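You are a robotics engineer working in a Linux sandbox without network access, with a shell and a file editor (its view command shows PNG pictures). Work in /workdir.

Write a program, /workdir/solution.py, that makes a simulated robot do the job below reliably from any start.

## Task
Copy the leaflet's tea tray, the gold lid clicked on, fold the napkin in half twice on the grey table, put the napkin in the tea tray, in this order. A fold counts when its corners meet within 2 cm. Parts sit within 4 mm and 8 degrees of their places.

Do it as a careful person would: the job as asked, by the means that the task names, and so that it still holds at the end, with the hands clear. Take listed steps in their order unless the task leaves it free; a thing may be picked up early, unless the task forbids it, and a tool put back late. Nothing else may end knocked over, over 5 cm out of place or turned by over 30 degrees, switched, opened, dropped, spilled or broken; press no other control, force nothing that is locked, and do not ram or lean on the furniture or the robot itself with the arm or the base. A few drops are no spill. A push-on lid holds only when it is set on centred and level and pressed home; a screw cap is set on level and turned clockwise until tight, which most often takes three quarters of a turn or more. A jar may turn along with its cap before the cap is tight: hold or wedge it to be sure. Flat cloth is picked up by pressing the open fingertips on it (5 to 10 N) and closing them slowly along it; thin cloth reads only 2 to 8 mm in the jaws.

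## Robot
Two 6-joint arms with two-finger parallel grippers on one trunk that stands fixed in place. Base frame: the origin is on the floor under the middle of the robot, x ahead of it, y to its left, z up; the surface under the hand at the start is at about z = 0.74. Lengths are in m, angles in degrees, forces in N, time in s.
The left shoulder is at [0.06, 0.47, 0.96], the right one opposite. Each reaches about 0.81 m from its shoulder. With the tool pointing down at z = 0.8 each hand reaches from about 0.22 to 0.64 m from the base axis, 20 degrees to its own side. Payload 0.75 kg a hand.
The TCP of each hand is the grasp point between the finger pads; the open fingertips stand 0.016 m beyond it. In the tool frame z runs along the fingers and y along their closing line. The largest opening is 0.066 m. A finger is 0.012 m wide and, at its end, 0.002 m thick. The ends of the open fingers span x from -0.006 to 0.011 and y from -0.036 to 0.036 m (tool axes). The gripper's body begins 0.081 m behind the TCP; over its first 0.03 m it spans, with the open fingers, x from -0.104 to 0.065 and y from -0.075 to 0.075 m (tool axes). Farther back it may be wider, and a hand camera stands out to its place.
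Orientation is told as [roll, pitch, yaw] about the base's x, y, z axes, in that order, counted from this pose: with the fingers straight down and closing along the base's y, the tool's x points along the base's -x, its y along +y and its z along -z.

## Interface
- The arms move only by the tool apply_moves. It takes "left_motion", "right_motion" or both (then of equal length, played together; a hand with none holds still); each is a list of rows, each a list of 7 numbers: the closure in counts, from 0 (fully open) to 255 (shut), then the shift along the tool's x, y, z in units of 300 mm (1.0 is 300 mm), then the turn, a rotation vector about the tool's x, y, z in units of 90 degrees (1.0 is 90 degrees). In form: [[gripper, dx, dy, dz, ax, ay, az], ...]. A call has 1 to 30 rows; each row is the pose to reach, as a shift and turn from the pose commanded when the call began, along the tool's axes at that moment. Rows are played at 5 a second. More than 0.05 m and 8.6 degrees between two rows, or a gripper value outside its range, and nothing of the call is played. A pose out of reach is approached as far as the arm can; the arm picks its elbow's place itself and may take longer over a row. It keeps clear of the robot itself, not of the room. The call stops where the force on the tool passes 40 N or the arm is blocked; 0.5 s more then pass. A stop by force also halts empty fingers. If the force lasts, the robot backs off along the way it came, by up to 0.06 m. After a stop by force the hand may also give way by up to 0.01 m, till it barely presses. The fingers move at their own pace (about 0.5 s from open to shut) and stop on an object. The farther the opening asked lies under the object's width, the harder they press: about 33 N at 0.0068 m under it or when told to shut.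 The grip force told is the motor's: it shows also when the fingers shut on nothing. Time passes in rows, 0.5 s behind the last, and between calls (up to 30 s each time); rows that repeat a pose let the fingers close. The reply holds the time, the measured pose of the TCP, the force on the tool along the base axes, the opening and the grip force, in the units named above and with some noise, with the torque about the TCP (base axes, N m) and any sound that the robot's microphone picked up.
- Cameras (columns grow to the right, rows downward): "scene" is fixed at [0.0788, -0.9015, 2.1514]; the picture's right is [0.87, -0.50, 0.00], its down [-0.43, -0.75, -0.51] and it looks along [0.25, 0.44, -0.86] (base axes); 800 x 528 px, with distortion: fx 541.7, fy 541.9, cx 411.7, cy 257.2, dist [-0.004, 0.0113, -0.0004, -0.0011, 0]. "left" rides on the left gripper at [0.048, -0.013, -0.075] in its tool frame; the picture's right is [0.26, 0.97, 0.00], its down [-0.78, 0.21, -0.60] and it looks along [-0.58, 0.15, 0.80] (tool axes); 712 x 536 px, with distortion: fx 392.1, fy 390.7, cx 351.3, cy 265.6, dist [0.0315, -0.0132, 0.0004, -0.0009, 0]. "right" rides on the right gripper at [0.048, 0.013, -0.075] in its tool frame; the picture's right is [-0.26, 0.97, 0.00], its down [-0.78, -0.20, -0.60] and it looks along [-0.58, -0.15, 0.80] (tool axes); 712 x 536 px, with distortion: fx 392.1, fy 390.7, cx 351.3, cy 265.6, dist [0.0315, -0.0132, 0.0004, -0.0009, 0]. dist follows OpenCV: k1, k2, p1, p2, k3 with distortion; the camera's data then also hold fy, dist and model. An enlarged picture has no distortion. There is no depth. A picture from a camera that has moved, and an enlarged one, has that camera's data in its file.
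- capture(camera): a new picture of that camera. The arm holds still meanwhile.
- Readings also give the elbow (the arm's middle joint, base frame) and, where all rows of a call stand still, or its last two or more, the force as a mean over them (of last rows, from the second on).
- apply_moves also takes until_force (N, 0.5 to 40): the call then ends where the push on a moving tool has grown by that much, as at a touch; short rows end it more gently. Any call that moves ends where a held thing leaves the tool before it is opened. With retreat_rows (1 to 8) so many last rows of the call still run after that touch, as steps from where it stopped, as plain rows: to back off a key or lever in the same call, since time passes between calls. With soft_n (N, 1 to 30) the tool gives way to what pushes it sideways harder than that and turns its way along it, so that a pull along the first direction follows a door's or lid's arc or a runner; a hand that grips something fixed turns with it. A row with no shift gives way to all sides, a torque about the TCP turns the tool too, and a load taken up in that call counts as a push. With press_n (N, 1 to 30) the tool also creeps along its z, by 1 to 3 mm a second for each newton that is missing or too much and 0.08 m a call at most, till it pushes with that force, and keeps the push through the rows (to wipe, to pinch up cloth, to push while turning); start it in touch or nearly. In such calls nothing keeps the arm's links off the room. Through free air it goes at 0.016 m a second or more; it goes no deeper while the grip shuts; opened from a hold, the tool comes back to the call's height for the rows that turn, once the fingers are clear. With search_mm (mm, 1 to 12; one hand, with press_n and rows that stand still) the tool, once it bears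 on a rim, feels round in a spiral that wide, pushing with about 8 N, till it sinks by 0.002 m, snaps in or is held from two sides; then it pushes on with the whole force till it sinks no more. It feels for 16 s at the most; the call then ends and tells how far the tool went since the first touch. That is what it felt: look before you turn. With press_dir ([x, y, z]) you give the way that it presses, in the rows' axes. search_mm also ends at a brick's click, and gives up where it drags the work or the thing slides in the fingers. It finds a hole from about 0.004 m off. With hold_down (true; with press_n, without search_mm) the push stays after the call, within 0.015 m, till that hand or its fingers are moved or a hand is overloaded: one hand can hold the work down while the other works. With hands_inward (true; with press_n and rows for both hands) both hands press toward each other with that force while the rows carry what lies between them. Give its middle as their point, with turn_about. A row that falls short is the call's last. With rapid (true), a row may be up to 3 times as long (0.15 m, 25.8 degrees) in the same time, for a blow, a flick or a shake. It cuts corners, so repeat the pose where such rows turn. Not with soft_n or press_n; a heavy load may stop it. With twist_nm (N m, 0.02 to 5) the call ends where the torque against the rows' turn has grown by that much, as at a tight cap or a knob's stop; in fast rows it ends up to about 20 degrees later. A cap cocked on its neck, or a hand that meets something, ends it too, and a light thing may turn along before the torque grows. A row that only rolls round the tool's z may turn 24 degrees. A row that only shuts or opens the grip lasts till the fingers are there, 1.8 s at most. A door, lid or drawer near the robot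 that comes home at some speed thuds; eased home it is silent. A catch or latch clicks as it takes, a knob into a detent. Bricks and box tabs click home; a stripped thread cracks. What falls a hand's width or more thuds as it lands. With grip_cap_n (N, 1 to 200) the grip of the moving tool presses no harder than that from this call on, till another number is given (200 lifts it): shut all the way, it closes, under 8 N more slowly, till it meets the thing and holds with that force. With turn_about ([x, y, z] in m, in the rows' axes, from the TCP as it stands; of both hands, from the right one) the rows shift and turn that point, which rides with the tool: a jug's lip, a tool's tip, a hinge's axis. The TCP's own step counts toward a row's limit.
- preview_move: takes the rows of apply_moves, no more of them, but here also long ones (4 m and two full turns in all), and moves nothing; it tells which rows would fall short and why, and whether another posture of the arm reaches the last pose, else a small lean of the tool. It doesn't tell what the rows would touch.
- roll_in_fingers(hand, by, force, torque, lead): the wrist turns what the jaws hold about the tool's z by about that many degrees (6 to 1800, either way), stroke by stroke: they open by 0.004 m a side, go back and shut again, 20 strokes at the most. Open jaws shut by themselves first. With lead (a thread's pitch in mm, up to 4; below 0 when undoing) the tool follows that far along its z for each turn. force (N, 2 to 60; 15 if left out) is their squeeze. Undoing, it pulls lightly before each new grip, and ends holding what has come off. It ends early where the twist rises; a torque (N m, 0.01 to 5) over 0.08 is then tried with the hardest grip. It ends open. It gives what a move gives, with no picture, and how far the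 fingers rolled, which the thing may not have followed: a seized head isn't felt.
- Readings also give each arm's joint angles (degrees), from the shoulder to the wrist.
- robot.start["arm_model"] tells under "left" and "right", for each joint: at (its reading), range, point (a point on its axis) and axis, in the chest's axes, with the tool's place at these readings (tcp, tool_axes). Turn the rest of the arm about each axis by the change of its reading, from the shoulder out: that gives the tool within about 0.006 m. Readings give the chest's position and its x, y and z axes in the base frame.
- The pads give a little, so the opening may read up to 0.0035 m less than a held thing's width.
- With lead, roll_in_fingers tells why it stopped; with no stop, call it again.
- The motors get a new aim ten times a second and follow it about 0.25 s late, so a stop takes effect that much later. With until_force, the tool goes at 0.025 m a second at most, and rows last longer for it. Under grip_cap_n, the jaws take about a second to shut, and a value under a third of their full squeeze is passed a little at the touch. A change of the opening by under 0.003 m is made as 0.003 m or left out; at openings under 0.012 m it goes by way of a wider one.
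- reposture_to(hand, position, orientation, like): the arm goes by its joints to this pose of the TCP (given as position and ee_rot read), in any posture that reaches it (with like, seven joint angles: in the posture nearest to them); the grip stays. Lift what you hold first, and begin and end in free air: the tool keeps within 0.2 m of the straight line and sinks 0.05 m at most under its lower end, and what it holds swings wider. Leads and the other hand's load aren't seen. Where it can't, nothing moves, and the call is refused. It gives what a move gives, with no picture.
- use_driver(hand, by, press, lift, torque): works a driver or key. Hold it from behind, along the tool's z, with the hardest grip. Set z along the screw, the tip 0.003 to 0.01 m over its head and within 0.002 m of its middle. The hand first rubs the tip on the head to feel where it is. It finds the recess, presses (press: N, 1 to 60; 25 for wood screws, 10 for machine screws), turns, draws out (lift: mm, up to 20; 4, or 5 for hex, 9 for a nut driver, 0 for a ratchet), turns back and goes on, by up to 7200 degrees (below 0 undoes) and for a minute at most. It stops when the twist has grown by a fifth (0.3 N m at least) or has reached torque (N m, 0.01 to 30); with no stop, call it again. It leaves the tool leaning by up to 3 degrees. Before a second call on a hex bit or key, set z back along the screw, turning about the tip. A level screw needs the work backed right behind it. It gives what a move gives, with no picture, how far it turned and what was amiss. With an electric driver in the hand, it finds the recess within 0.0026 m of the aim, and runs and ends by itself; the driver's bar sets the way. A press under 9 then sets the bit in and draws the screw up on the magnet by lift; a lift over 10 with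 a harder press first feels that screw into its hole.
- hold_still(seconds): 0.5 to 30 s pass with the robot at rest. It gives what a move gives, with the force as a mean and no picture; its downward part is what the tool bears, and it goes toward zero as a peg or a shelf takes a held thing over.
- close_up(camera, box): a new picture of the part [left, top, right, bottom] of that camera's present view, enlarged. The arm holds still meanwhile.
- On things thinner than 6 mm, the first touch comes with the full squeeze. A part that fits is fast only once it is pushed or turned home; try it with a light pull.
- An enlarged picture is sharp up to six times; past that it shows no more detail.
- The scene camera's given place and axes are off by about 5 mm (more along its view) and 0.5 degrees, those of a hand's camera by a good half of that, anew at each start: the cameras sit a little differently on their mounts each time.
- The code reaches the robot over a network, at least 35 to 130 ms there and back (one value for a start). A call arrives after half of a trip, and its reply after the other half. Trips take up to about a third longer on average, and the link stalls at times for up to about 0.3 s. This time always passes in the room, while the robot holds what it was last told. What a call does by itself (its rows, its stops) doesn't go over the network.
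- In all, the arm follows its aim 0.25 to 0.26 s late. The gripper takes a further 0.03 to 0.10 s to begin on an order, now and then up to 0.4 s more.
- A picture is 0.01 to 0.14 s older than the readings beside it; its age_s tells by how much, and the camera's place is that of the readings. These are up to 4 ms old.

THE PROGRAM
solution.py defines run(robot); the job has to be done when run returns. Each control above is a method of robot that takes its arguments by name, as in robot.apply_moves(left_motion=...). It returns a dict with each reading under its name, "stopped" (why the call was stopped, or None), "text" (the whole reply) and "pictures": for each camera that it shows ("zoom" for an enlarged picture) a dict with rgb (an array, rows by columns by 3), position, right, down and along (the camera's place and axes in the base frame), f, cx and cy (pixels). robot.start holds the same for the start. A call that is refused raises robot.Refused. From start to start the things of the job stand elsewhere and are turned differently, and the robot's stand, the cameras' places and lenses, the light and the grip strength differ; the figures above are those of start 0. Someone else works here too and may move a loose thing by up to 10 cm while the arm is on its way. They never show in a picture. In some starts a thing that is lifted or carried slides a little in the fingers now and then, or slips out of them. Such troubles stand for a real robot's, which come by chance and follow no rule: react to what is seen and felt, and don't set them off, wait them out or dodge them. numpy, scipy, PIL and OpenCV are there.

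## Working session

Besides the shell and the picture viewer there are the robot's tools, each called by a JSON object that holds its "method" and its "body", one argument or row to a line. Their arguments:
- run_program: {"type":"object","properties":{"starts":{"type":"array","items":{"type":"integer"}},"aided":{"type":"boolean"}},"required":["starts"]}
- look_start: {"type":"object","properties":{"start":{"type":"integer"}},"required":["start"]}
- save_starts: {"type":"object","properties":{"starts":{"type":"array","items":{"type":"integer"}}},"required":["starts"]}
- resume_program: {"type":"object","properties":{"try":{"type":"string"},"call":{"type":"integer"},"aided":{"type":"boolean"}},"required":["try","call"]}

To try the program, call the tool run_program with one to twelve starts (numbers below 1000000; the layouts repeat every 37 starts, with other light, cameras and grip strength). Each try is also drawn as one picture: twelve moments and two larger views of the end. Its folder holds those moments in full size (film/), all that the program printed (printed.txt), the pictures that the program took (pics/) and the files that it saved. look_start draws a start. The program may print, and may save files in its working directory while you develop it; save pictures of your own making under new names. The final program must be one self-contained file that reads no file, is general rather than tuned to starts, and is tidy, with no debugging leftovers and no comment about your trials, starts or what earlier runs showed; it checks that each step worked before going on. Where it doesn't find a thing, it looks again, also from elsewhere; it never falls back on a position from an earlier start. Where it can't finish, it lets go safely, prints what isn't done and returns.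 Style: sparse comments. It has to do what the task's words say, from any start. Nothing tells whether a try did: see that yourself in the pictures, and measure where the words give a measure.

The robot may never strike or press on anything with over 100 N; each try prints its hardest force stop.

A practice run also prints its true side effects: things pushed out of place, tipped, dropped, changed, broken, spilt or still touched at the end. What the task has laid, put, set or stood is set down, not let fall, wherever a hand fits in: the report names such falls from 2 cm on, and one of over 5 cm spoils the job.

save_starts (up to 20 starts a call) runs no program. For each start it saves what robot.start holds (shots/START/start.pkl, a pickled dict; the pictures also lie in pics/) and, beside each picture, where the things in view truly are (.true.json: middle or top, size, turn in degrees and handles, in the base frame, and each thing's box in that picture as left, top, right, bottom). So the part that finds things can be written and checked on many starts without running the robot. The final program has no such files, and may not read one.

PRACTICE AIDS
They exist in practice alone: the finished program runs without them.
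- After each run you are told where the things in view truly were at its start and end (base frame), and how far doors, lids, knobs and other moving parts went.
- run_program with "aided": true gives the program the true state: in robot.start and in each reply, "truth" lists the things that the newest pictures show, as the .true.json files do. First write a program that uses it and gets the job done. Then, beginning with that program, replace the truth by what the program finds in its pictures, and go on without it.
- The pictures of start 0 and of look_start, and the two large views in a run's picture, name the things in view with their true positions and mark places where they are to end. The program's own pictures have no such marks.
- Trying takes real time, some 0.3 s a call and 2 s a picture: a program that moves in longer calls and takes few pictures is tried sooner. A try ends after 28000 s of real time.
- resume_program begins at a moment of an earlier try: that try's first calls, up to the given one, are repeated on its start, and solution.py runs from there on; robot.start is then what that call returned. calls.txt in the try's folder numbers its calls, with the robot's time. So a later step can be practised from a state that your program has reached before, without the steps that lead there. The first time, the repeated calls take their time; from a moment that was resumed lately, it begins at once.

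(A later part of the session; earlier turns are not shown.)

```bash
cd /workdir; cat src/e_cloth.py; cat dev/util.py; cat dev/t_c2.py
```

```text
CLOTH_Z, CELL, INSET = TABLE_Z + 0.002, 0.002, 0.022
CLOTH_AREA = (0.12, -0.68), (0.82, 0.42)
X, Y = np.eye(2)


def turned(vector, degrees):
    return about_z(np.radians(degrees))[:2, :2] @ vector


def heading_of(vector):
    return np.degrees(np.arctan2(vector[1], vector[0]))


def orange(view, colours):
    """Above 0 on the napkin."""
    tones = np.log((colours + 5) / (view.arm.grey + 5))
    return np.minimum(tones[..., 0] - tones[..., 2] - 0.5, tones[..., 0] - tones[..., 1] - 0.1)


def edge_beyond(view, point, out, z, span=0.008):
    """How far beyond the point the cloth ends, or None if that does not show."""
    steps = np.arange(-0.02, 0.02, 0.0004)
    points = point + np.linspace(-span, span, 9)[:, None, None] * turned(out, 90) + steps[:, None] * out
    pixels = view.project(np.dstack([points, np.full(points.shape[:2], z)]))
    cloth, shown = orange(view, view.sample(pixels)) > 0, view.shows(pixels)
    ends = cloth[:, :-1] & ~cloth[:, 1:] & shown[:, :-1] & shown[:, 1:]
    found = [steps[np.flatnonzero(line)[-1]] + 0.0002 for line in ends if line.any()]
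    return np.median(found) if len(found) > 2 else None


class Outline:
    """The napkin's outline on the table, gathered from pictures."""

    def __init__(self, tray):
        self.tray, self.votes = tray, 0
        self.rim, self.unseen = np.zeros((0, 2)), np.zeros((0, 2))

    def add(self, view, z=CLOTH_Z):
        points, colours, shown = view.from_above(z, *CLOTH_AREA, CELL)
        cloth, rays = orange(view, colours) > 0, unit(view.eye - points)
        for lift in (0, TRAY_HEIGHT):
            cloth &= np.any(abs((points + rays * lift / rays[..., 2:] - self.tray.place) @ self.tray.axes[:, :2]) > TRAY_HALF + 0.004, 2)
        shown &= rays[..., 2] > 0.5
        self.votes = self.votes + np.where(cloth, 1, -1) * shown * (rays[..., 2] / norm(view.eye - points)) ** 3
        blobs = cv2.morphologyEx((self.votes > 0).astype(np.uint8), cv2.MORPH_OPEN, np.ones((3, 3)))
        contours = cv2.findContours(blobs, cv2.RETR_EXTERNAL, cv2.CHAIN_APPROX_NONE)[0]
        contours = [c for c in contours if points[c[:, 0, 1], c[:, 0, 0], 0].min() < 0.62]
        if contours:
            columns, rows = max(contours, key=cv2.contourArea)[:, 0].T
            self.rim = points[rows, columns, :2]
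            self.unseen = self.rim[cv2.dilate((self.votes == 0).astype(np.uint8), np.ones((5, 5)))[rows, columns] > 0]

    def corners(self):
        """Near right, far right, far left and near left."""
        angle = np.radians((cv2.minAreaRect(self.rim.astype(np.float32))[2] + 45) % 90 - 45)
        diagonals = box_corners((-1, -1), (1, 1)) @ about_z(angle)[:2, :2].T
        return self.rim[np.argmax(self.rim @ diagonals.T, 0)]

    def corner_near(self, corner, middle):
        near = self.rim[norm(self.rim - corner) < 0.04]
        found = near[np.argmax(near @ (corner - middle))] if len(near) else None
        return None if found is None or np.any(norm(self.unseen - found) < 0.008) else found


class Napkin:
    """Folds the napkin and lays it in the tray."""

    def __init__(self, bench):
        self.bench, self.arms, self.left, self.right = bench, bench.arms, bench.left, bench.right
        self.floor = {arm: CLOTH_Z for arm in self.arms}

    def look_at(self, arm, points, heading, outline):
        """Adds a picture that shows the points, from as near and as steep as can be."""
        points, best = np.c_[points, [CLOTH_Z] * len(points)], None
        middle = points.mean(0)
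        for distance in (0.16, 0.2, 0.25, 0.3, 0.36, 0.42):
            for swivel in range(-120, 121, 15):
                pose = self.bench.view_pose(arm, middle, distance, swivel)
                if pose and self.bench.free(pose):
                    rays = compose(pose, arm.camera)[0] - points
                    cost = 200 * max(0.025 - arm.margins(pose, points).min(), 0) + 5 * (norm(rays) ** 2 / rays[:, 2]).max()
                    cost += abs(arm.bearing(middle) + swivel - heading) / 150
                    if best is None or cost < best[0]:
                        best = cost, pose
        if best:
            arm.open_to(FULL_OPENING)
            self.bench.travel(arm, best[1])
            arm.resync()
            outline.add(arm.look())
        return outline

    def survey(self, points, outline=None):
        """Looks at the given points, then wherever the outline is still unseen."""
        outline, points = outline or Outline(self.bench.tray), list(points)
        for _ in range(9):
            if not points:
                if len(outline.rim) and len(outline.unseen) < 6:
                    return outline
                near = (norm(outline.unseen[:, None] - outline.unseen) < 0.08).sum(1)
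                points = [outline.unseen[np.argmax(near)]] if len(near) else [np.random.uniform((0.3, -0.2), (0.6, 0.2))]
            point = at(points.pop(0), CLOTH_Z)
            arm, other = self.arms[::1 if point[1] > 0 else -1]
            self.bench.park(other)
            arm.open_to(FULL_OPENING)
            poses = (self.bench.view_pose(arm, point, distance, swivel) for distance in (0.36, 0.25) for swivel in (0, 30, -30))
            self.bench.travel(arm, next((pose for pose in poses if pose), self.bench.rest_pose(arm)))
            outline.add(arm.look())
        raise Trouble("the napkin's outline was not found")

    def above(self, poses, height):
        return {arm: (at(point, self.floor[arm] + height), axes) for arm, (point, axes) in poses.items()}

    def approach(self, poses, opening, height=0.035):
        for arm, (tips, axes) in self.above(poses, height).items():
            arm.open_to(opening)
            self.bench.travel(arm, (tips - axes @ PINCH, axes))
            arm.resync()

    def touch_down(self, poses, forces):
        glide([self.above(poses, 0.009)], 0.01)
        for arm, (tips, axes) in self.above(poses, 0.006).items():
            arm.settle(tips - axes @ PINCH, axes, 0.001, 2)
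        glide([self.above(poses, 0.001)], 0.003)
        press({arm: forces[arm] for arm in poses})

    def lift(self, arms, height, shift=(0, 0)):
        glide([self.above({arm: (arm.tips()[:2] + shift, arm.pose()[1]) for arm in arms}, height)], 0.007)
        for arm in arms:
            arm.resync()

    @staticmethod
    def work_jaws(forces, opening, still=(0, 0), pace=0.0052):
        """Slowly moves the pressed fingertips to an opening. The finger that lies toward `still` stays where it is."""
        for _ in range(5):
            start = max(arm.read("opening") for arm in forces)
            end = max(opening, 0.014)
            widths = np.r_[np.linspace(start, end, 2 + int(abs(start - end) / pace)) if abs(start - end) > 0.004 else [], opening]
            shifts = (start - np.r_[widths[1:], opening]) / 2 + 0.002 * np.sign(start - opening)
            poses = {arm: forward(arm.side, arm.aim) for arm in forces}
            plans = {arm: [inverse(arm.side, place + shift * at(still, 0), axes) for shift in shifts] for arm, (place, axes) in poses.items()}
            if not send(plans, widths)["stopped"]:
                break
            for arm in forces:
                arm.open_to(min(other.read("opening") for other in forces))
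            press(forces)
        for arm in forces:
            arm.open_to(opening)

    def side_axes(self, arm, point, along, lean):
        """Axes for closing along a direction with the hand leaning in from its own side, by as much more as the reach needs."""
        for more in range(0, 24, 2):
            axes = hand_axes(heading_of(along) - 90 * arm.outward, lean + more)
            if arm.reaches(at(point, CLOTH_Z) - axes @ PINCH, axes, 0.007):
                break
        return axes

    def side_corners(self, arm, corners, along):
        """The two corners on the hand's side, as that hand sees them from close by."""
        expected, heading = corners[2:] if arm is self.left else corners[:2], heading_of(along) - 90 * arm.outward
        outline, found = self.look_at(arm, expected, heading, Outline(self.bench.tray)), []
        for corner in expected:
            seen = outline.corner_near(corner, corners.mean(0))
            if seen is None:
                seen = self.look_at(arm, [corner], heading, Outline(self.bench.tray)).corner_near(corner, corners.mean(0))
            if seen is None or norm(seen - corner) > 0.025:
                raise Trouble("the napkin is not where it was")
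            found.append(seen)
        LOG('  corners', arm.side, ((found - expected) * 1000).round().tolist())
        return np.array(found)

    def pinch_midline(self, corners):
        along, poses = unit(corners[1] + corners[2] - corners[0] - corners[3]), {}
        for arm in self.arms:
            self.bench.park(arm)
        for arm in self.arms:
            point = self.side_corners(arm, corners, along).mean(0) - 0.015 * arm.outward * turned(along, 90)
            poses[arm] = point, self.side_axes(arm, point, along, 14)
        self.approach(poses, 0.053, 0.03)
        forces = dict.fromkeys(self.arms, 7)
        self.touch_down(poses, forces)
        self.work_jaws(forces, 0)
        for arm, (_, axes) in poses.items():
            self.floor[arm] = arm.tips()[2] - 0.001 - 0.005 * abs(axes[2, 0])
        LOG('PINCH 1', [(arm.read('opening'), round(self.floor[arm], 4)) for arm in self.arms])
        return poses

    def fold_once(self, poses, crease, y):
        """Lifts the napkin by its midline till both halves hang, and lays them down away from the robot."""
        half = norm(self.left.tips() - self.right.tips()) / 2
        self.lift(self.arms, 0.02)
        glide([{arm: arm.tilted(at(arm.tips(), TABLE_Z + 0.187), poses[arm][1], X) for arm in self.arms}], 0.012)

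        def pose(ahead, height, tilt=0.0):
            return {arm: arm.tilted(np.array([crease - 0.215 + ahead, y + arm.outward * half, self.floor[arm] + height]),
                                    about_y(np.radians(tilt)) @ hand_axes(-90 * arm.outward, 14), -X) for arm in self.arms}

        way = np.array([(0, 0.165), (0.085, 0.151), (0.125, 0.122), (0.17, 0.072), (0.215, 0.014)])
        glide([pose(0, 0.185), pose(*way[0])], 0.012)
        run = np.r_[0, np.cumsum(norm(np.diff(way, axis=0)))]
        marks = np.r_[np.linspace(0, run[-1] - 0.012, 1 + int(np.ceil((run[-1] - 0.012) / 0.04)))[1:], run[-1] - 0.003, run[-1]]
        stops = [pose(np.interp(s, run, way[:, 0]), np.interp(s, run, way[:, 1]), 8 * max(2 * s / run[-1] - 1, 0)) for s in marks]
        send({arm: arm.aims_for([arm.drawn_in(tips - axes @ PINCH, axes) for tips, axes in (stop[arm] for stop in stops)]) for arm in self.arms}, rapid=True)
        send({arm: [arm.aim] for arm in self.arms}, [0.018])
        glide([pose(0.239, 0.018, 8), pose(0.243, 0.04)], 0.008)
        for arm in self.arms:
            arm.open_to(FULL_OPENING)
            arm.resync()

    def spin(self, middle, across, goal, angle, radius, thickness):
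        """Turns the cloth on the table with a fingertip of each hand, the left one toward `across` from its middle."""
        def pose(share, height):
            poses = {}
            for arm in self.arms:
                point = middle + share * (goal - middle) + arm.outward * (radius + 0.004 * min(4 * share, 1)) * turned(across, share * angle)
                heading = 0.35 * (heading_of(across) + share * angle - 90) - 70 * arm.outward
                poses[arm] = arm.tilted(at(point, self.floor[arm] + thickness + height), hand_axes(heading, 24), turned(X, arm.bearing(point)))
            return poses

        self.approach(pose(0, 0), 0)
        glide([pose(0, 0.008)], 0.012)
        glide([pose(0, -0.005)], 0.004)
        glide([pose(share, -0.005) for share in np.arange(1, 17) / 16], 0.016)
        self.withdraw()

    def withdraw(self):
        self.lift(self.arms, 0.04)
        for arm in self.arms:
            arm.open_to(FULL_OPENING)
        glide([{arm: (arm.tips() + [0, 0.05 * arm.outward, 0.05], arm.pose()[1]) for arm in self.arms}], 0.025)
        for arm in self.arms:
            self.bench.park(arm)

    def see_strip(self, middle):
        outline = self.look_at(self.right, middle + box_corners((0, -0.09), (0.18, 0.09)), 60, Outline(self.bench.tray))
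        self.look_at(self.right, middle + box_corners((-0.18, -0.09), (-0.02, 0)), 90, outline)
        self.bench.park(self.right)
        self.look_at(self.left, middle + box_corners((-0.18, 0), (-0.02, 0.09)), -90, outline)
        return self.survey([], outline)

    def pinch_end(self, corners, along):
        """Pinches both layers at the strip's near corners: one fingertip rubs the very edge toward the other."""
        across, opening = turned(along, 90), V['op']
        edges = {self.left: corners[3] - INSET * across, self.right: corners[0] + 0.016 * across}
        insets, forces = {self.left: V['e'], self.right: 0.003}, {self.left: V['F'], self.right: 9}
        for attempt in range(3):
            poses = {arm: (edge + (insets[arm] + opening / 2) * along, self.side_axes(arm, edge, along, 26)) for arm, edge in edges.items()}
            self.approach(poses, opening, 0.022)
            for arm, (point, axes) in poses.items():
                view = arm.look()
                shift = -(edge_beyond(view, edges[arm], -along, self.floor[arm]) or 0.0) * along
                if arm is self.left:
                    shift += (edge_beyond(view, point + INSET * across, across, self.floor[arm]) or 0.0) * across
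                LOG('  edge', arm.side, (shift * 1000).round(1))
                edges[arm], poses[arm] = edges[arm] + shift, (point + shift, axes)
            for again in (True, True, False):
                self.touch_down(poses, forces)
                for arm, (point, axes) in list(poses.items()):
                    inset = edge_beyond(arm.look(), arm.tips()[:2] - along * arm.read("opening") / 2, -along, self.floor[arm], 0.016)
                    LOG('  pressed', arm.side, 'seen', inset and round(inset * 1000, 1), 'roll %.1f' % np.degrees(arm.pose()[1][2, 1] * np.sign(arm.pose()[1][:2, 1] @ along)))
                    poses[arm] = point + 0.6 * (insets[arm] - (inset or 0)) * along, axes
                    if not again or inset is None or abs(inset - insets[arm]) < (0.0018 if arm is self.left else 0.0025):
                        del poses[arm]
                if not poses:
                    break
                self.lift(list(poses), 0.012)
            GAPS('2 pressed')  #D
            self.work_jaws(forces, 0, along, 0.004)
            view = self.left.look()
            behind = self.left.tips()[:2] - np.linspace(0.018, 0.03, 5)[:, None, None] * along + np.linspace(-0.006, 0.004, 5)[:, None] * across
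            pixels = view.project(np.dstack([behind, np.full((5, 5), self.floor[self.left])]))
            left_behind = np.mean((orange(view, view.sample(pixels)) > 0) & view.shows(pixels))
            LOG('PINCH 2', [arm.read('opening') for arm in self.arms], 'behind', left_behind, view.shows(pixels).mean()); REL(self.left)
< truncated lines 275-375 >
...22: [0.334, 0.252, 0.337, -0.104], 23: [0.359, 0.213, 0.344, -0.078], 24: [0.406, 0.316, 0.349, -0.041], 25: [0.398, 0.306, 0.35, -0.033], 26: [0.377, 0.179, 0.333, -0.116], 27: [0.365, 0.204, 0.33, -0.127], 28: [0.372, 0.191, 0.267, -0.111], 29: [0.357, 0.217, 0.344, -0.072], 30: [0.334, 0.253, 0.339, -0.095], 31: [0.381, 0.17, 0.324, -0.141], 32: [0.392, 0.359, 0.347, -0.054], 33: [0.343, 0.694, 0.392, -0.244], 34: [0.359, 0.288, 0.287, -0.028], 35: [0.286, 0.752, 0.279, -0.074], 36: [0.364, 0.205, 0.274, -0.091]}
def which(robot): return min(LAYOUTS,key=lambda i:norm(np.array(robot.start['left_position'][:2]+robot.start['right_position'][:2])-LAYOUTS[i]))
def tips(arm): p,a=arm.pose(); return p+a@PINCH
def go(arms,stops,step=.02):
    now={a:(tips(a),a.pose()[1]) for a in arms}; poses={a:[] for a in arms}
    for k,stop in enumerate(stops):
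        rot={a:turn_vector(stop[a][1]@now[a][1].T) for a in arms}
        n=int(max(max(norm(stop[a][0]-now[a][0])/step,np.degrees(norm(rot[a]))/4) for a in arms))+1
        sh=np.arange(1,n+1)/n
        if k==len(stops)-1: sh=np.r_[sh[:-1],1-.4/n,1-.1/n,1]
        for a in arms:
            for s in sh:
                ax=turn(s*rot[a])@now[a][1]; p=now[a][0]+s*(stop[a][0]-now[a][0])-ax@PINCH
                if not a.reaches(p,ax): LOG('   out of reach',a.side,(p*1000).round(),round(a.span(p,ax),3),np.degrees(inverse(a.side,p,ax)).round())
                poses[a].append(a.drawn_in(p,ax))
        now=stop
    return play({a:a.aims_for(poses[a]) for a in arms})
def corners_from(N,arm,cs,mid):
    o=Outline(N.bench); o.add(arm.look()); out=[]
    for c in cs:
        near=o.rim[norm(o.rim-c)<.05]; f=None
        if len(near):
            f=near[np.argmax(near@(c-mid))]
            if norm(f-c)>.04 or np.any(norm(o.unseen-f)<.008): f=None
        LOG('  corner',None if f is None else ((f-c)*1000).round()); out.append(c if f is None else f)
    return np.array(out)
def gaps(robot,tag):
    t=truth(robot,'napkin')
    if t and 'own_corners' in t[0]:
        k=np.array(t[0]['own_corners'])*1000; LOG(tag,'GAPS',[(k[j]-k[i]).round().astype(int).tolist() for i,j in((0,3),(1,2),(0,1),(3,2))],'open',t[0].get('lies_open'),'top',t[0].get('top_z'))
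def pinch(robot,P,AX,op,force,shift=None):
    arms=list(P)
    for a in arms: a.open_to(op)
    go(arms,[{a:(at(P[a],CLOTH_Z+.03),AX[a]) for a in arms},{a:(at(P[a],CLOTH_Z+.009),AX[a]) for a in arms}],.015)
    for a in arms: a.settle(at(P[a],CLOTH_Z+.008)-AX[a]@PINCH,AX[a],.002,2); say(a,'over')
    rows={}
    for a in arms:
        rows[a.side+'_motion']=[[float(a.grip+(255-a.grip)*t),*(AX[a].T@(np.zeros(3) if shift is None else shift)*t/.3).tolist(),0,0,0] for t in np.r_[[0]*8,np.linspace(0,1,14),1,1,1]]; a.grip=255.
    arms[0].note(robot.apply_moves(**rows,press_n=force,press_dir=unit(sum(AX[a].T@-UP for a in arms)).round(3).tolist()))
    for a in arms: a.guess_aim(); say(a,'pinched')
    go(arms,[{a:(at(P[a]+(0 if shift is None else shift[:2]),CLOTH_Z+.025),AX[a]) for a in arms}],.008)
    for a in arms: a.resync(); say(a,'lifted')
def release(arms):
    for w in (.012,.025,.04,.055):
        for a in arms: a.open_to(w)
        play({a:[a.aim] for a in arms})
SCENES={12:(-0.3769,1.0848),49:(0.3934,-0.9767),86:(-0.6427,0.8131),123:(0.0127,-1.225),160:(-0.4568,0.7088),197:(0.0865,-1.0333),234:(0.0844,-0.0973),271:(0.0328,0.0136)}
def which12(robot):
    if 'scene' not in robot.start['pictures']: return 49
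    return min(SCENES,key=lambda i:norm(np.array(robot.start['pictures']['scene']['position'][:2])-SCENES[i]))
def own(robot):
    t=truth(robot,'napkin'); return np.array(t[0]['own_corners']) if t and 'own_corners' in t[0] else None
def tilted(a,T,ax,d):
    """axes tilted about the hand line as little as reach needs"""
    n=np.cross(UP,at(d,0))
    for t in sorted(range(-60,61,3),key=abs):
        r=turn(n*np.radians(t))@ax
        if a.reaches(T-r@PINCH,r,.004):
            if t: LOG("   tilted",a.side,t)
            return T,r
    return T,ax

LEN=.343
def squeeze(robot,arms,A,D,w0,w1,force,still=7,rows=14,rollto=0.,sh=.5):
    """press and change the opening from w0 to w1; the finger on the +D side stays"""
    pd=unit(sum(A[a].T@-UP for a in arms)).round(3).tolist(); n=np.cross(UP,D); t0=0
    for _ in range(4):
        ts=np.r_[[t0]*still,np.linspace(t0,1,max(int(rows*(1-t0)),2)),1,1]
        ang=lambda t:np.radians(rollto)*min(2*t,1)
        R={a.side+'_motion':[[float(255*(1-(w0+(w1-w0)*t)/.066)),*(A[a].T@D*(w0-w1)*sh*(t-t0)/.3).tolist(),*(A[a].T@-n*(ang(t)-ang(t0))/(np.pi/2)).tolist()] for t in ts] for a in arms}
        r=arms[0].note(robot.apply_moves(**R,press_n=force,press_dir=pd))
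        if 'out of reach' in r['text']: LOG('   SHORT',[l for l in r['text'].split('\n') if 'out of reach' in l])
        if not r['stopped']: break
        t0=ts[min(int(r['stopped'].split('row ')[1].split()[0]),len(ts))-1]; still=2
    for a in arms: a.open_to(w1); a.guess_aim()
def pinch4(robot,E,AX,d,e,op,force,roll=0.,rollto=0.,sh=.5):
    arms=list(E); D=at(d,0); n=np.cross(UP,D)
    A={a:turn(-n*np.radians(roll))@AX[a] for a in arms}
    P={a:E[a]+d*(e+op/2) for a in arms}
    for a in arms: a.open_to(op)
    go(arms,[{a:(at(P[a],CLOTH_Z+.025),A[a]) for a in arms},{a:(at(P[a],CLOTH_Z+.011),A[a]) for a in arms}],.015)
    for a in arms: a.settle(at(P[a],CLOTH_Z+.010)-A[a]@PINCH,A[a],.0015,2)
    squeeze(robot,arms,A,D,op,0,force,rollto=rollto,sh=sh)
    info={a:'d %d z %d roll %.1f'%(1000*(tips(a)[:2]-E[a])@d,1000*tips(a)[2],np.degrees(np.arcsin(a.pose()[1][2,1]*np.sign(a.pose()[1][:,1]@D)))) for a in arms}
    T={a:tips(a)[:2] for a in arms}
    go(arms,[{a:(at(T[a],CLOTH_Z+.02),AX[a]) for a in arms}],.008)
    for a in arms: a.resync()
    go(arms,[{a:(at(T[a]+.015*d,CLOTH_Z+.06),AX[a]) for a in arms}],.012)
    for a in arms:
        a.look(); k=own(robot); t=tips(a)
        rel=[] if k is None else [[int(1000*(c-t)@D),int(1000*(c-t)@n),int(1000*(c-t)[2])] for c in k if norm((c-t)[:2])<.11]
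        LOG('PINCH',a.side,'e %.0f roll %.1f+%.0f op %.0f F %.0f |'%(e*1000,roll,rollto,op*1000,force),info[a],'| open',a.read('opening'),rel)
    return T
def unpinch(robot,T,AX,d,op,force,mode='press',tilt=15):
    arms=list(T); D=at(d,0); n=np.cross(UP,D); lean=lambda a,t:turn(n*np.radians(t))@AX[a]
    go(arms,[{a:(at(T[a]-.006*d,CLOTH_Z+.032),lean(a,tilt)) for a in arms}],.01)
    if mode=='press':
        go(arms,[{a:(at(T[a]-.002*d,CLOTH_Z+.018),lean(a,tilt)) for a in arms},{a:(at(T[a],CLOTH_Z+.008),AX[a]) for a in arms}],.008)
        for a in arms: a.look()
        nap(robot,'  down')
        squeeze(robot,arms,AX,D,0,op,force,still=5,rows=10)
    else:
        for a in arms: a.look()
        for a in arms: a.open_to(.066)
        play({a:[a.aim] for a in arms})
    for a in arms: a.look(); say(a,'  unpinched')
    nap(robot,'  unpinched')
    go(arms,[{a:(at(tips(a),CLOTH_Z+.04),AX[a]) for a in arms}],.012)
    for a in arms: a.open_to(.066); a.resync()
def zlay(robot,N,arms,off,AX,O,d,g,tag,side=.02):
    D=at(d,0); n=np.cross(UP,D)[:2]; hang=LEN-g; base={a:O+off[a]*n for a in arms}
    def pose(s,z): return {a:tilted(a,at(base[a]+s*d,.74+z),AX[a],d) for a in arms}
    go(arms,[pose(-.015,hang+.025)],.015)
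    arms[0].look(); nap(robot,tag+' hang')
    go(arms,[pose(.02,hang+.003),pose(.06,hang-.025),pose(.125,hang-.095)],.012)
    low={}
    for a in arms:
        s=np.sign(off[a]); want=base[a]+s*side*n
        o=Outline(N.bench); o.add(arms[a is arms[0]].look()); near=o.rim[norm(o.rim-want)<.06]
        f=near[np.argmax(near@(s*n-d))] if len(near) else want
        un=bool(len(o.unseen) and np.any(norm(o.unseen-f)<.006))
        LOG('  low corner',a.side,(f*1000).round(),'off',((f-want)*1000).round(),'unseen',un); low[a]=want if un else f
    nap(robot,tag+' look')
    go(arms,[pose(LEN/2+.035,hang-LEN/2-.012)],.012)
    w=unit(low[arms[1]]-low[arms[0]])*np.sign(off[arms[1]]); m=(low[arms[0]]+low[arms[1]])/2
    base={a:m+off[a]*w for a in arms}; H=LEN/2-g; d=np.array([w[1],-w[0]])
    go(arms,[pose(g+H*.7,H*.8),pose(g+H*.3,H*.55)],.012)
    return {a:base[a]+g*d for a in arms},d
SC={12: (-0.3769, 1.0848), 49: (0.3934, -0.9767), 86: (-0.6427, 0.8131), 123: (0.0127, -1.225), 160: (-0.4568, 0.7088), 197: (0.0865, -1.0333), 234: (0.0844, -0.0973), 271: (0.0328, 0.0136), 308: (0.1175, -0.895), 345: (0.2874, -0.9891)}
V={}
class N4(Napkin):
    def axes(self, across, lean, tilt=0.0):
        return turn(at(across, 0) * np.radians(tilt)) @ hand_axes(heading_of(across), lean)

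    def shut_onto(self, arm, tip, axes, opening, rows=8):
        """Shuts the jaws while the lower fingertip stays where it is."""
        widths = np.r_[np.linspace(opening, 0.012, rows)[1:], 0, 0]
        shifts = np.r_[widths[1:], 0] / 2
        return send({arm: arm.aims_for([(tip + s * axes[:, 1] - axes @ PINCH, axes) for s in shifts])}, widths)

    def fold_again(self, corners):
        L, R = self.left, self.right
        along = unit(corners[2] + corners[3] - corners[0] - corners[1]); across = turned(along, -90)
        off = corners[0] - TRUE(2, corners[0])[:2]; LOG('  off', (off * 1000).round())
        edge, opening = corners[1] - 0.016 * across, V['op']
        axes = next(a for a in (self.axes(across, lean) for lean in range(4, 40, 2)) if L.reaches(at(edge + 0.02 * along, CLOTH_Z) - a @ PINCH, a, 0.004))
        poses = {L: (edge + (0.003 + opening / 2) * along, axes)}
        self.approach(poses, opening, 0.03)
        shift = -(edge_beyond(L.look(), edge - 0.02 * across, -along, self.floor[L]) or 0.0) * along
        LOG('  edge', (shift * 1000).round(1))
        poses = {L: (poses[L][0] + shift, axes)}
        self.touch_down(poses, {L: 9})
        self.work_jaws({L: 9}, 0, along, 0.004)
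        L.look(); GAPS('2 L pinched'); REL(L); LOG('  open', L.read('opening'))
        self.lift([L], 0.02)
        K = corners[0]
        def lpose(dx, dy, h):
            return {L: L.tilted(at(K + dx * across + dy * along, self.floor[L] + h), self.axes(across, 0, -28), -along)}
        glide([lpose(*V['lift'])], 0.01)
        ZOOM(at(K + 0.06 * across + 0.04 * along, 0.78), 0.1); GAPS('2 L lifted'); REL(L)
        k = (TRUE(1, K) + TRUE(2, K)) / 2 + at(off, 0); C = L.tips() - 0.01 * at(along, 0)
        LOG('  K moved', ((k[:2] - K) * 1000).round(), 'C', ((C - k) * 1000).round())
        E = k + V['s'] * unit(C - k)
        into = turned(along, V['hd']); axes, opening = self.axes(turned(across, V['hd']), V['lean'], V['tilt']), 0.05
        tip = at(E[:2] + V['deep'] * into, self.floor[R] + 0.002)
        def rpose(back, up): return {R: (tip + at(-back * into, up) + opening / 2 * axes[:, 1], axes)}
        tips, _ = rpose(0.04, 0.02)[R]
        R.open_to(opening); self.bench.travel(R, (tips + [0, -0.03, 0.03] - axes @ PINCH, axes)); R.resync()
        glide([rpose(0.04, 0.02)], 0.012); R.look(); GAPS('2 R before')
        glide([rpose(0.03, 0.003), rpose(0, 0)], 0.006); R.look(); GAPS('2 R under'); LOG('  R off', ((R.tips() - rpose(0, 0)[R][0]) * 1000).round(1), R.read('wrist_force'))
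        self.shut_onto(R, tip + 0.004 * UP, axes, opening); R.look(); GAPS('2 R shut'); REL(R); LOG('  open', R.read('opening'))
        width = 0.171 - 0.016 - V['s'] - 0.004
        base = R.tips()[:2]
        def pose(point, height, tilt, lean=35, ahead=0.0):
            return {R: R.tilted(at(point, self.floor[R] + height), self.axes(across, lean, tilt), along),
                    L: L.tilted(at(point + width * across + ahead * along, self.floor[L] + height), self.axes(across, 0, min(tilt - 10, 0)), -along)}
        first = pose(base + 0.005 * along, 0.04, 10); first[L] = L.tilted(at(base + 0.1 * across + 0.035 * along, self.floor[L] + 0.075), self.axes(across, 0, -22), -along)
        glide([first, pose(base + 0.02 * along, 0.08, 10)], 0.01); R.look(); GAPS('2 raised'); REL(R); REL(L)
        x = 0.297 + V['s']
        glide([pose(np.array([x, -0.05]), 0.14, 10), pose(np.array([x, -0.105]), 0.2, 10)], 0.014); R.look(); GAPS('2 drawn'); NAP()
        glide([pose(np.array([x, -0.03]), 0.15, 5), pose(np.array([x, 0.01]), 0.08, 0)], 0.014)
        far = {}
        for arm in self.arms:
            o = Outline(self.bench.tray); o.add(arm.look())
            ahead = o.rim[(o.rim - arm.tips()[:2]) @ along > 0.02]
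            far[arm] = ahead[np.argmax(ahead @ turned(along, -45 * arm.outward))] if len(ahead) else np.array([x - V['s'] + 0.171 * (arm is L), 0.08])
        GAPS('2 mid'); LOG('  far', [(far[a] * 1000).round().tolist() for a in self.arms], 'true', ((TRUE(0, K)[:2] + off) * 1000).round())
        if norm(far[R] - TRUE(0, far[R])[:2] - off) > 0.015:
            far[R] = TRUE(0, far[R])[:2] + off; far[L] = far[R] + 0.171 * across
        across = unit(far[L] - far[R] + 0.17 * across); along = turned(across, 90)
        goal = far[R] + V['s'] * across - 0.022 * along
        glide([pose(goal - 0.015 * along, 0.04, -5, ahead=-0.01), pose(goal, 0.012, -8, ahead=-0.01)], 0.01)
        R.look(); GAPS('2 laid'); REL(R); LOG('  tips', ((R.tips()[:2] - goal) * 1000).round(), [a.read('wrist_force') for a in self.arms])
        send({arm: [arm.aim] for arm in self.arms}, [0.03]); R.look(); GAPS('2 opened')
        glide([pose(goal + 0.02 * along, 0.02, -4, ahead=-0.01), pose(goal + 0.025 * along, 0.06, 0, ahead=-0.01)], 0.007)
        R.look(); GAPS('2 free')
        self.withdraw()
        return far[R] + 0.086 * (across - along)

def main(robot):
    global GAPS,TRUE,REL,NAP,ZOOM
    def GAPS(tag): gaps(robot,tag)
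    def NAP(): nap(robot,'  ')
    def ZOOM(p,h): zoom_at(robot,p,h)
    def TRUE(i,default): return at(default,.741) if own(robot) is None else own(robot)[i]
    def REL(a):
        if own(robot) is not None: LOG('  rel',a.side,((own(robot)[1:3]-a.tips())*1000).round().astype(int).tolist(),'open',a.read('opening'))
    p=robot.start['pictures'].get('scene',{'position':[0,0]})['position'][:2]; k=min(range(10),key=lambda i:norm(np.subtract(p,list(SC.values())[i])))
    lifts=[(.135,.05,.06),(.12,.05,.085),(.105,.06,.1),(.13,.02,.085),(.1,.09,.08)]
    k=KK if 'KK' in globals() else k
    V.update(lift=lifts[k%5],op=[.045,.038][k//5],s=.04,hd=0,lean=[26,33][k//5],tilt=[15,8][k//5],deep=[.012,.01,.006,.014,.002][k%5]); LOG('VARIANT',V)
    b=prepare(robot); N=N4(b); R,L=b.right,b.left
    c=N.survey([(.45,.1),(.45,-.1)]).corners(); LOG('corners',(c*1000).round().tolist())
    N.fold_once(N.pinch_midline(c),.445,.16); N.withdraw(); mid=np.array([.38,.16])
    if hasattr(robot,'nap') and isinstance(robot.nap,np.ndarray): rect(mid,.086,.1715)
    o=N.look_at(R,mid+box_corners((-.086,-.172),(.086,-.05)),60,Outline(b.tray)); b.park(R)
    N.look_at(L,mid+box_corners((-.086,-.05),(.086,.172)),-30,o); GAPS('FOLD 1'); NAP()
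    c=o.corners(); LOG('corners',(c*1000).round().tolist(),len(o.unseen))
    mid=N.fold_again(c); ZOOM(at(mid,.75),.11); GAPS('FOLD 2'); NAP()
    N.look_at(R,mid+box_corners((-.1,-.1),(.1,.1)),60,Outline(b.tray))
```

```bash
cd /workdir; sed -n 270,360p src/e_cloth.py; sed -n 1,30p dev/util.py | cut -c1-260
```

```text
            view = self.left.look()
            behind = self.left.tips()[:2] - np.linspace(0.018, 0.03, 5)[:, None, None] * along + np.linspace(-0.006, 0.004, 5)[:, None] * across
            pixels = view.project(np.dstack([behind, np.full((5, 5), self.floor[self.left])]))
            left_behind = np.mean((orange(view, view.sample(pixels)) > 0) & view.shows(pixels))
            LOG('PINCH 2', [arm.read('opening') for arm in self.arms], 'behind', left_behind, view.shows(pixels).mean()); REL(self.left)
            if left_behind < 0.25 and all(arm.read("opening") > 0.0008 for arm in self.arms):
                return
            self.work_jaws(forces, opening, along, 0.004)
            self.lift(self.arms, 0.022)
        raise Trouble("the napkin's end could not be pinched")

    def far_corner(self, arm, along):
        outline = Outline(self.bench.tray)
        outline.add(arm.look())
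        ahead = outline.rim[(outline.rim - arm.tips()[:2]) @ along > 0.03]
        if not len(ahead):
            raise Trouble("the napkin's far end does not show")
        return ahead[np.argmax(ahead @ turned(along, 45 * arm.outward))]

    def fold_again(self, corners):
        """Raises the strip's near end, which draws the far end nearer, and carries it over to the far end."""
        along = unit(corners[1] + corners[2] - corners[0] - corners[3])
        self.pinch_end(corners, along)
        self.lift(self.arms, 0.016, 0.004 * along)
        starts = {arm: arm.tips()[:2] for arm in self.arms}
        width = norm(starts[self.left] - starts[self.right])

        def pose(points, ahead, height, tilt=0.0):
            axes = {arm: turn(at(turned(along, 90), 0) * np.radians(tilt)) @ hand_axes(heading_of(along) - 90 * arm.outward, 26) for arm in self.arms}
            return {arm: arm.tilted(at(points[arm] + ahead * along, self.floor[arm] + height), axes[arm], along) for arm in self.arms}

        glide([pose(starts, 0, 0.06), pose(starts, -0.01, 0.155)], 0.01)
        glide([pose(starts, 0.09, 0.125)], 0.012)
        far = {arm: self.far_corner(arm, along) for arm in self.arms}
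        GAPS('2 mid'); REL(self.left); LOG('  far', [(far[a] * 1000).round().tolist() for a in self.arms], FAR())  #D
        across = unit(far[self.left] - far[self.right] + 2 * width * turned(along, 90))
        along = turned(across, -90)
        goal = far[self.left] - INSET * across - 0.038 * along
        goals = {self.left: goal, self.right: goal - width * across}
        glide([pose(goals, -0.04, 0.07, V['tilt'] / 2), pose(goals, -0.008, 0.03, V['tilt']), pose(goals, 0, 0.015, V['tilt'])], 0.012)
        self.left.look(); GAPS('2 laid'); LOG('  tips', [((a.tips()[:2] - goals[a]) * 1000).round().tolist() for a in self.arms], [a.read('wrist_force') for a in self.arms]); REL(self.left)  #D
        send({arm: [arm.aim] for arm in self.arms}, [V['rel']])
        self.left.look()  #D
        glide([pose(goals, V['sweep'], 0.015, V['tilt']), pose(goals, V['sweep'], 0.05, V['tilt'] / 2)], 0.006)
        self.left.look(); GAPS('2 free')  #D
        for arm in self.arms:
            arm.open_to(0)
            arm.resync()
        starts = {self.left: goals[self.left] - 0.004 * across, self.right: goals[self.right] + 0.008 * across}
        glide([pose(starts, -0.026, 0.05), pose(starts, -0.026, 0.005)], 0.01)
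        forces = dict.fromkeys(self.arms, 3)
        press(forces)
        self.work_jaws(forces, FULL_OPENING, -along)
        self.lift(self.arms, 0.04)
        self.left.look(); GAPS('2 spread')  #D
        self.withdraw()
        return far[self.left] - 0.086 * along - 0.082 * across, along

    def put_in_tray(self, outline):
        """Draws the folded napkin by its last crease over the rim into the basin."""
        arm, tray, corners, depth = self.right, self.bench.tray, outline.corners(), 0.04
        along = unit(corners[1] - corners[0])
        inward, crease = turned(along, 90), corners[:2].mean(0)
        band = (outline.rim[abs((outline.rim - crease) @ along) < 0.02] - crease) @ inward
        point = crease + (np.median(band[band < 0.08]) + depth / 2 - 0.008) * inward
        poses = {arm: (point, turn(at(along, 0) * np.radians(2)) @ hand_axes(heading_of(along), 20))}
        self.approach(poses, depth + 0.016)
        self.touch_down({arm: poses[arm]}, {arm: 5})
        arm.look(); GAPS('3 pressed')  #D
        self.work_jaws({arm: 5}, 0, inward)
        LOG('PINCH 3', arm.read('opening')); arm.look(); GAPS('3 pinched')  #D
        self.lift([arm], 0.02)
        self.lift([arm], 0.038, -0.01 * inward)
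        basin = tray.place + tray.axes @ at(BASIN.mean(0), 0)

        def pose(y, height, roll):
            return {arm: (basin + tray.axes @ [0, y, height], turn(np.radians([roll, 0, 0])) @ hand_axes(0, 8))}

        end = depth - 0.105
        glide([pose(min(TRAY_HALF[1] + 0.03, arm.tips()[1] - basin[1] - 0.05), 0.04, 15), pose(TRAY_HALF[1] - 0.06, 0.045, 15)], 0.01)
        arm.look(); GAPS('3 rim')  #D
        glide([pose(end + 0.04, 0.038, 15), pose(end, 0.02, 30)], 0.01)
        arm.look(); GAPS('3 laid')  #D
        arm.set_opening(0.018)
        glide([pose(end - depth, 0.035, 30), pose(end - depth - 0.01, 0.08, 20)], 0.008)
        arm.open_to(FULL_OPENING)

def truth(robot,name): return [t for t in robot.truth if t['name']==name]
def zoom_at(robot,P,half):
    p=robot.start['pictures']['scene']; q=np.array([p['right'],p['down'],p['along']])@(np.array(P)-p['position'])
    c=q[:2]/q[2]*p['f']+[p['cx'],p['cy']]; h=max(half/q[2]*p['f'],44)
    c=np.clip(c,[1.5*h,h],[800-1.5*h,528-h])
    return robot.close_up(camera='scene',box=[int(c[0]-1.5*h),int(c[1]-h),int(c[0]+1.5*h),int(c[1]+h)])
def say(A,tag): LOG(tag,A.side,'tips',np.round((A.pose()[0]+A.pose()[1]@PINCH)*1000).tolist(),'open',A.read('opening'),'F',A.read('wrist_force'),'roll %.1f'%np.degrees(A.pose()[1][2,1]))
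def nap(robot,tag):
    t=truth(robot,'napkin')
    if t: LOG(tag,(np.array(t[0]['own_corners'])*1000).astype(int).tolist(),t[0].get('lies_open'),t[0].get('top_z'),{k:v for k,v in t[0].items() if k not in('name','centre','corners','own_corners','lies_open','top_z','box')})
def prepare(robot):
    b=Bench(robot); robot.bench=b; b.begin()
    b.park(b.right)
    for pt,sw in (((.38,-.12),-10),):
        b.travel(b.left,b.view_pose(b.left,at(pt,.74),.33,sw)); v=b.left.look(); f=v.fit_tray(b.tray.place,b.tray.axes,[.012,.012,.006,.02,.02,.03])
        if f.share>.48 and f.count>80: b.tray.seen(v,f); b.calibrate()
        LOG('left sees tray',round(f.share,2),f.count)
    return b
LAYOUTS={0: [0.337, 0.706, 0.357, -0.218], 1: [0.383, 0.282, 0.285, -0.044], 2: [0.38, 0.452, 0.287, -0.018], 3: [0.279, 0.757, 0.284, -0.046], 4: [0.343, 0.239, 0.342, -0.083], 5: [0.309, 0.173, 0.34, -0.089], 6: [0.373, 0.188, 0.339, -0.097], 7: [0.354, 0.22
def which(robot): return min(LAYOUTS,key=lambda i:norm(np.array(robot.start['left_position'][:2]+robot.start['right_position'][:2])-LAYOUTS[i]))
def tips(arm): p,a=arm.pose(); return p+a@PINCH
def go(arms,stops,step=.02):
    now={a:(tips(a),a.pose()[1]) for a in arms}; poses={a:[] for a in arms}
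    for k,stop in enumerate(stops):
        rot={a:turn_vector(stop[a][1]@now[a][1].T) for a in arms}
        n=int(max(max(norm(stop[a][0]-now[a][0])/step,np.degrees(norm(rot[a]))/4) for a in arms))+1
        sh=np.arange(1,n+1)/n
        if k==len(stops)-1: sh=np.r_[sh[:-1],1-.4/n,1-.1/n,1]
        for a in arms:
```

```bash
cd /workdir; n=$(grep -n "class Outline" runs/026_start12/solution.py | cut -d: -f1); m=$(grep -n "^LAYOUTS\|^class Rec\|^def LOG" runs/026_start12/solution.py | head -1 | cut -d: -f1); echo $n $m; awk '/def fold_once/,/def put_in_tray/' runs/026_start12/solution.py; awk '/^SC=|^SCENES2|^def main/,0' runs/026_start12/solution.py | tail -60
```

```text
1101 1180
def main(robot):
    b=prepare(robot); R,L=b.right,b.left; arms=[R,L]; S={R:1,L:-1}
    rng=np.random.default_rng(int(abs(robot.start['pictures'].get('scene',{'position':[.1]})['position'][0])*1e4)+7)
    lean=33; ninset=.0075; inset=.016; centre=0; sweep2=.02
    depth=rng.choice([.034,.04,.045]); roll=rng.choice([0,2.5,4]); op=.053
    speed=rng.choice([.014,.03,.05,.08])
    LOG('VARIANT speed',speed,'depth',depth,'roll',roll)
    near,far,u,v,hd=fold1(robot,b,speed,centre=centre)
    P={R:near+u*ninset,L:far-u*inset}; AX={R:hand_axes(hd,lean),L:hand_axes(hd,6)}; LOG('P',[(P[a]*1000).round() for a in arms])
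    for a in (L,R): b.travel(a,(at(P[a],.80)-AX[a]@PINCH,AX[a])); a.resync(); a.look()
    T=mpinch(robot,P,AX,op,{R:7,L:9},CLOTH_Z+.008); half=norm(T[L]-T[R])/2; mid=(T[L]+T[R])/2
    go(arms,[{a:(at(T[a],.785),AX[a]) for a in arms}],.012)
    go(arms,[{a:tilted(a,at(T[a]+.02*Y,.74+HANG+.035),AX[a],Y) for a in arms}],.012)
    lay(robot,arms,{a:np.array([mid[0]-S[a]*half,-.045]) for a in arms},{R:hand_axes(0,lean),L:hand_axes(0,8)},Y,.225,[(0,.166),(.085,.152),(.125,.125),(.17,.075)],speed,0,'2',sweep=sweep2)
    go(arms,[{a:(tips(a)+[0,-S[a]*.05,.03],a.pose()[1]) for a in arms}],.02)
    b.park(R); b.park(L); mid=np.array([mid[0],.025]); zoom_at(robot,at(mid,.75),.11); gaps(robot,'FOLD 2'); nap(robot,'  ')
    transfer(robot,b,mid,depth,roll)
def transfer(robot,b,mid,depth,tilt,lift=.04):
    R=b.right
    o=outline_from(b,R,mid+box_corners((-.1,-.1),(.1,.1)),60); c=o.corners(); LOG('corners',(c*1000).round().tolist(),'unseen',len(o.unseen))
    u=unit(c[1]-c[0]); v=np.array([-u[1],u[0]]); hd=np.degrees(np.arctan2(u[1],u[0])); E=(c[0]+c[1])/2
    band=(o.rim[abs((o.rim-E)@u)<.02]-E)@v; E=E+v*np.median(band[band<.08]); op=depth+.016
    ax=turn(at(u,0)*np.radians(tilt))@hand_axes(hd,10)
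    P=at(E+(depth-op/2)*v,CLOTH_Z+.003); R.open_to(op)
    b.travel(R,(P+.05*UP-ax@PINCH,ax)); R.resync(); R.look()
    go([R],[{R:(P+.016*UP,ax)}],.012); R.settle(P+.012*UP-ax@PINCH,ax,.0012,2); go([R],[{R:(P+.001*UP,ax)}],.003)
    press([R],{R:5}); R.look(); say(R,'  pressed'); gaps(robot,'3 pressed')
    p0,a0=forward(R.side,R.aim); n=11; rows=[]; inner=tips(R)[:2]+v*op/2
    for t in np.arange(0,n+1)/n:
        rows.append([float(255*(1-op*(1-t)/.066)),*(a0.T@at(v,0)*(op/2-.002)*min(t+1.5/n,1)/.3).tolist(),0,0,0])
    R.grip=255.; R.feel(rows); say(R,'PINCH 3'); LOG('  inner moved',((tips(R)[:2]+v*R.read('opening')/2-inner)*1000).round(1)); R.look(); gaps(robot,'3 pinched'); T=tips(R)[:2]
    go([R],[{R:(at(T,.76),ax)}],.008); R.resync()
    go([R],[{R:(at(T-.01*v,.74+lift),ax)}],.012); R.look(); say(R,'  half'); zoom_at(robot,at(mid,.76),.11); gaps(robot,'3 half')
    basin=b.tray.place[:2]-.043*X; rim=b.tray.place[1]+.15; end=basin-Y*(.105-depth); roll=lambda t:turn(np.radians([t,0,0]))@hand_axes(0,10); ax=roll(max(tilt,15))
    go([R],[{R:(np.array([basin[0],min(rim+.03,T[1]-.05),.74+lift]),ax)},{R:(np.array([basin[0],rim-.06,.745+lift]),ax)}],.01); R.look(); zoom_at(robot,np.array([basin[0],rim,.76]),.12); gaps(robot,'3 rim')
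    go([R],[{R:(at(end+.04*Y,.746+lift*.8),ax)},{R:(at(end,.76),roll(30))}],.01); R.look(); gaps(robot,'3 laid')
    R.set_opening(.018); go([R],[{R:(at(end-depth*Y,.775),roll(30))},{R:(at(end-(depth+.01)*Y,.82),roll(20))}],.008)
    R.open_to(.066); R.move((R.pose()[0]+[0,-.05,.1],R.pose()[1])); R.look(); zoom_at(robot,at(basin,.75),.12); gaps(robot,'END'); nap(robot,'  ')
```

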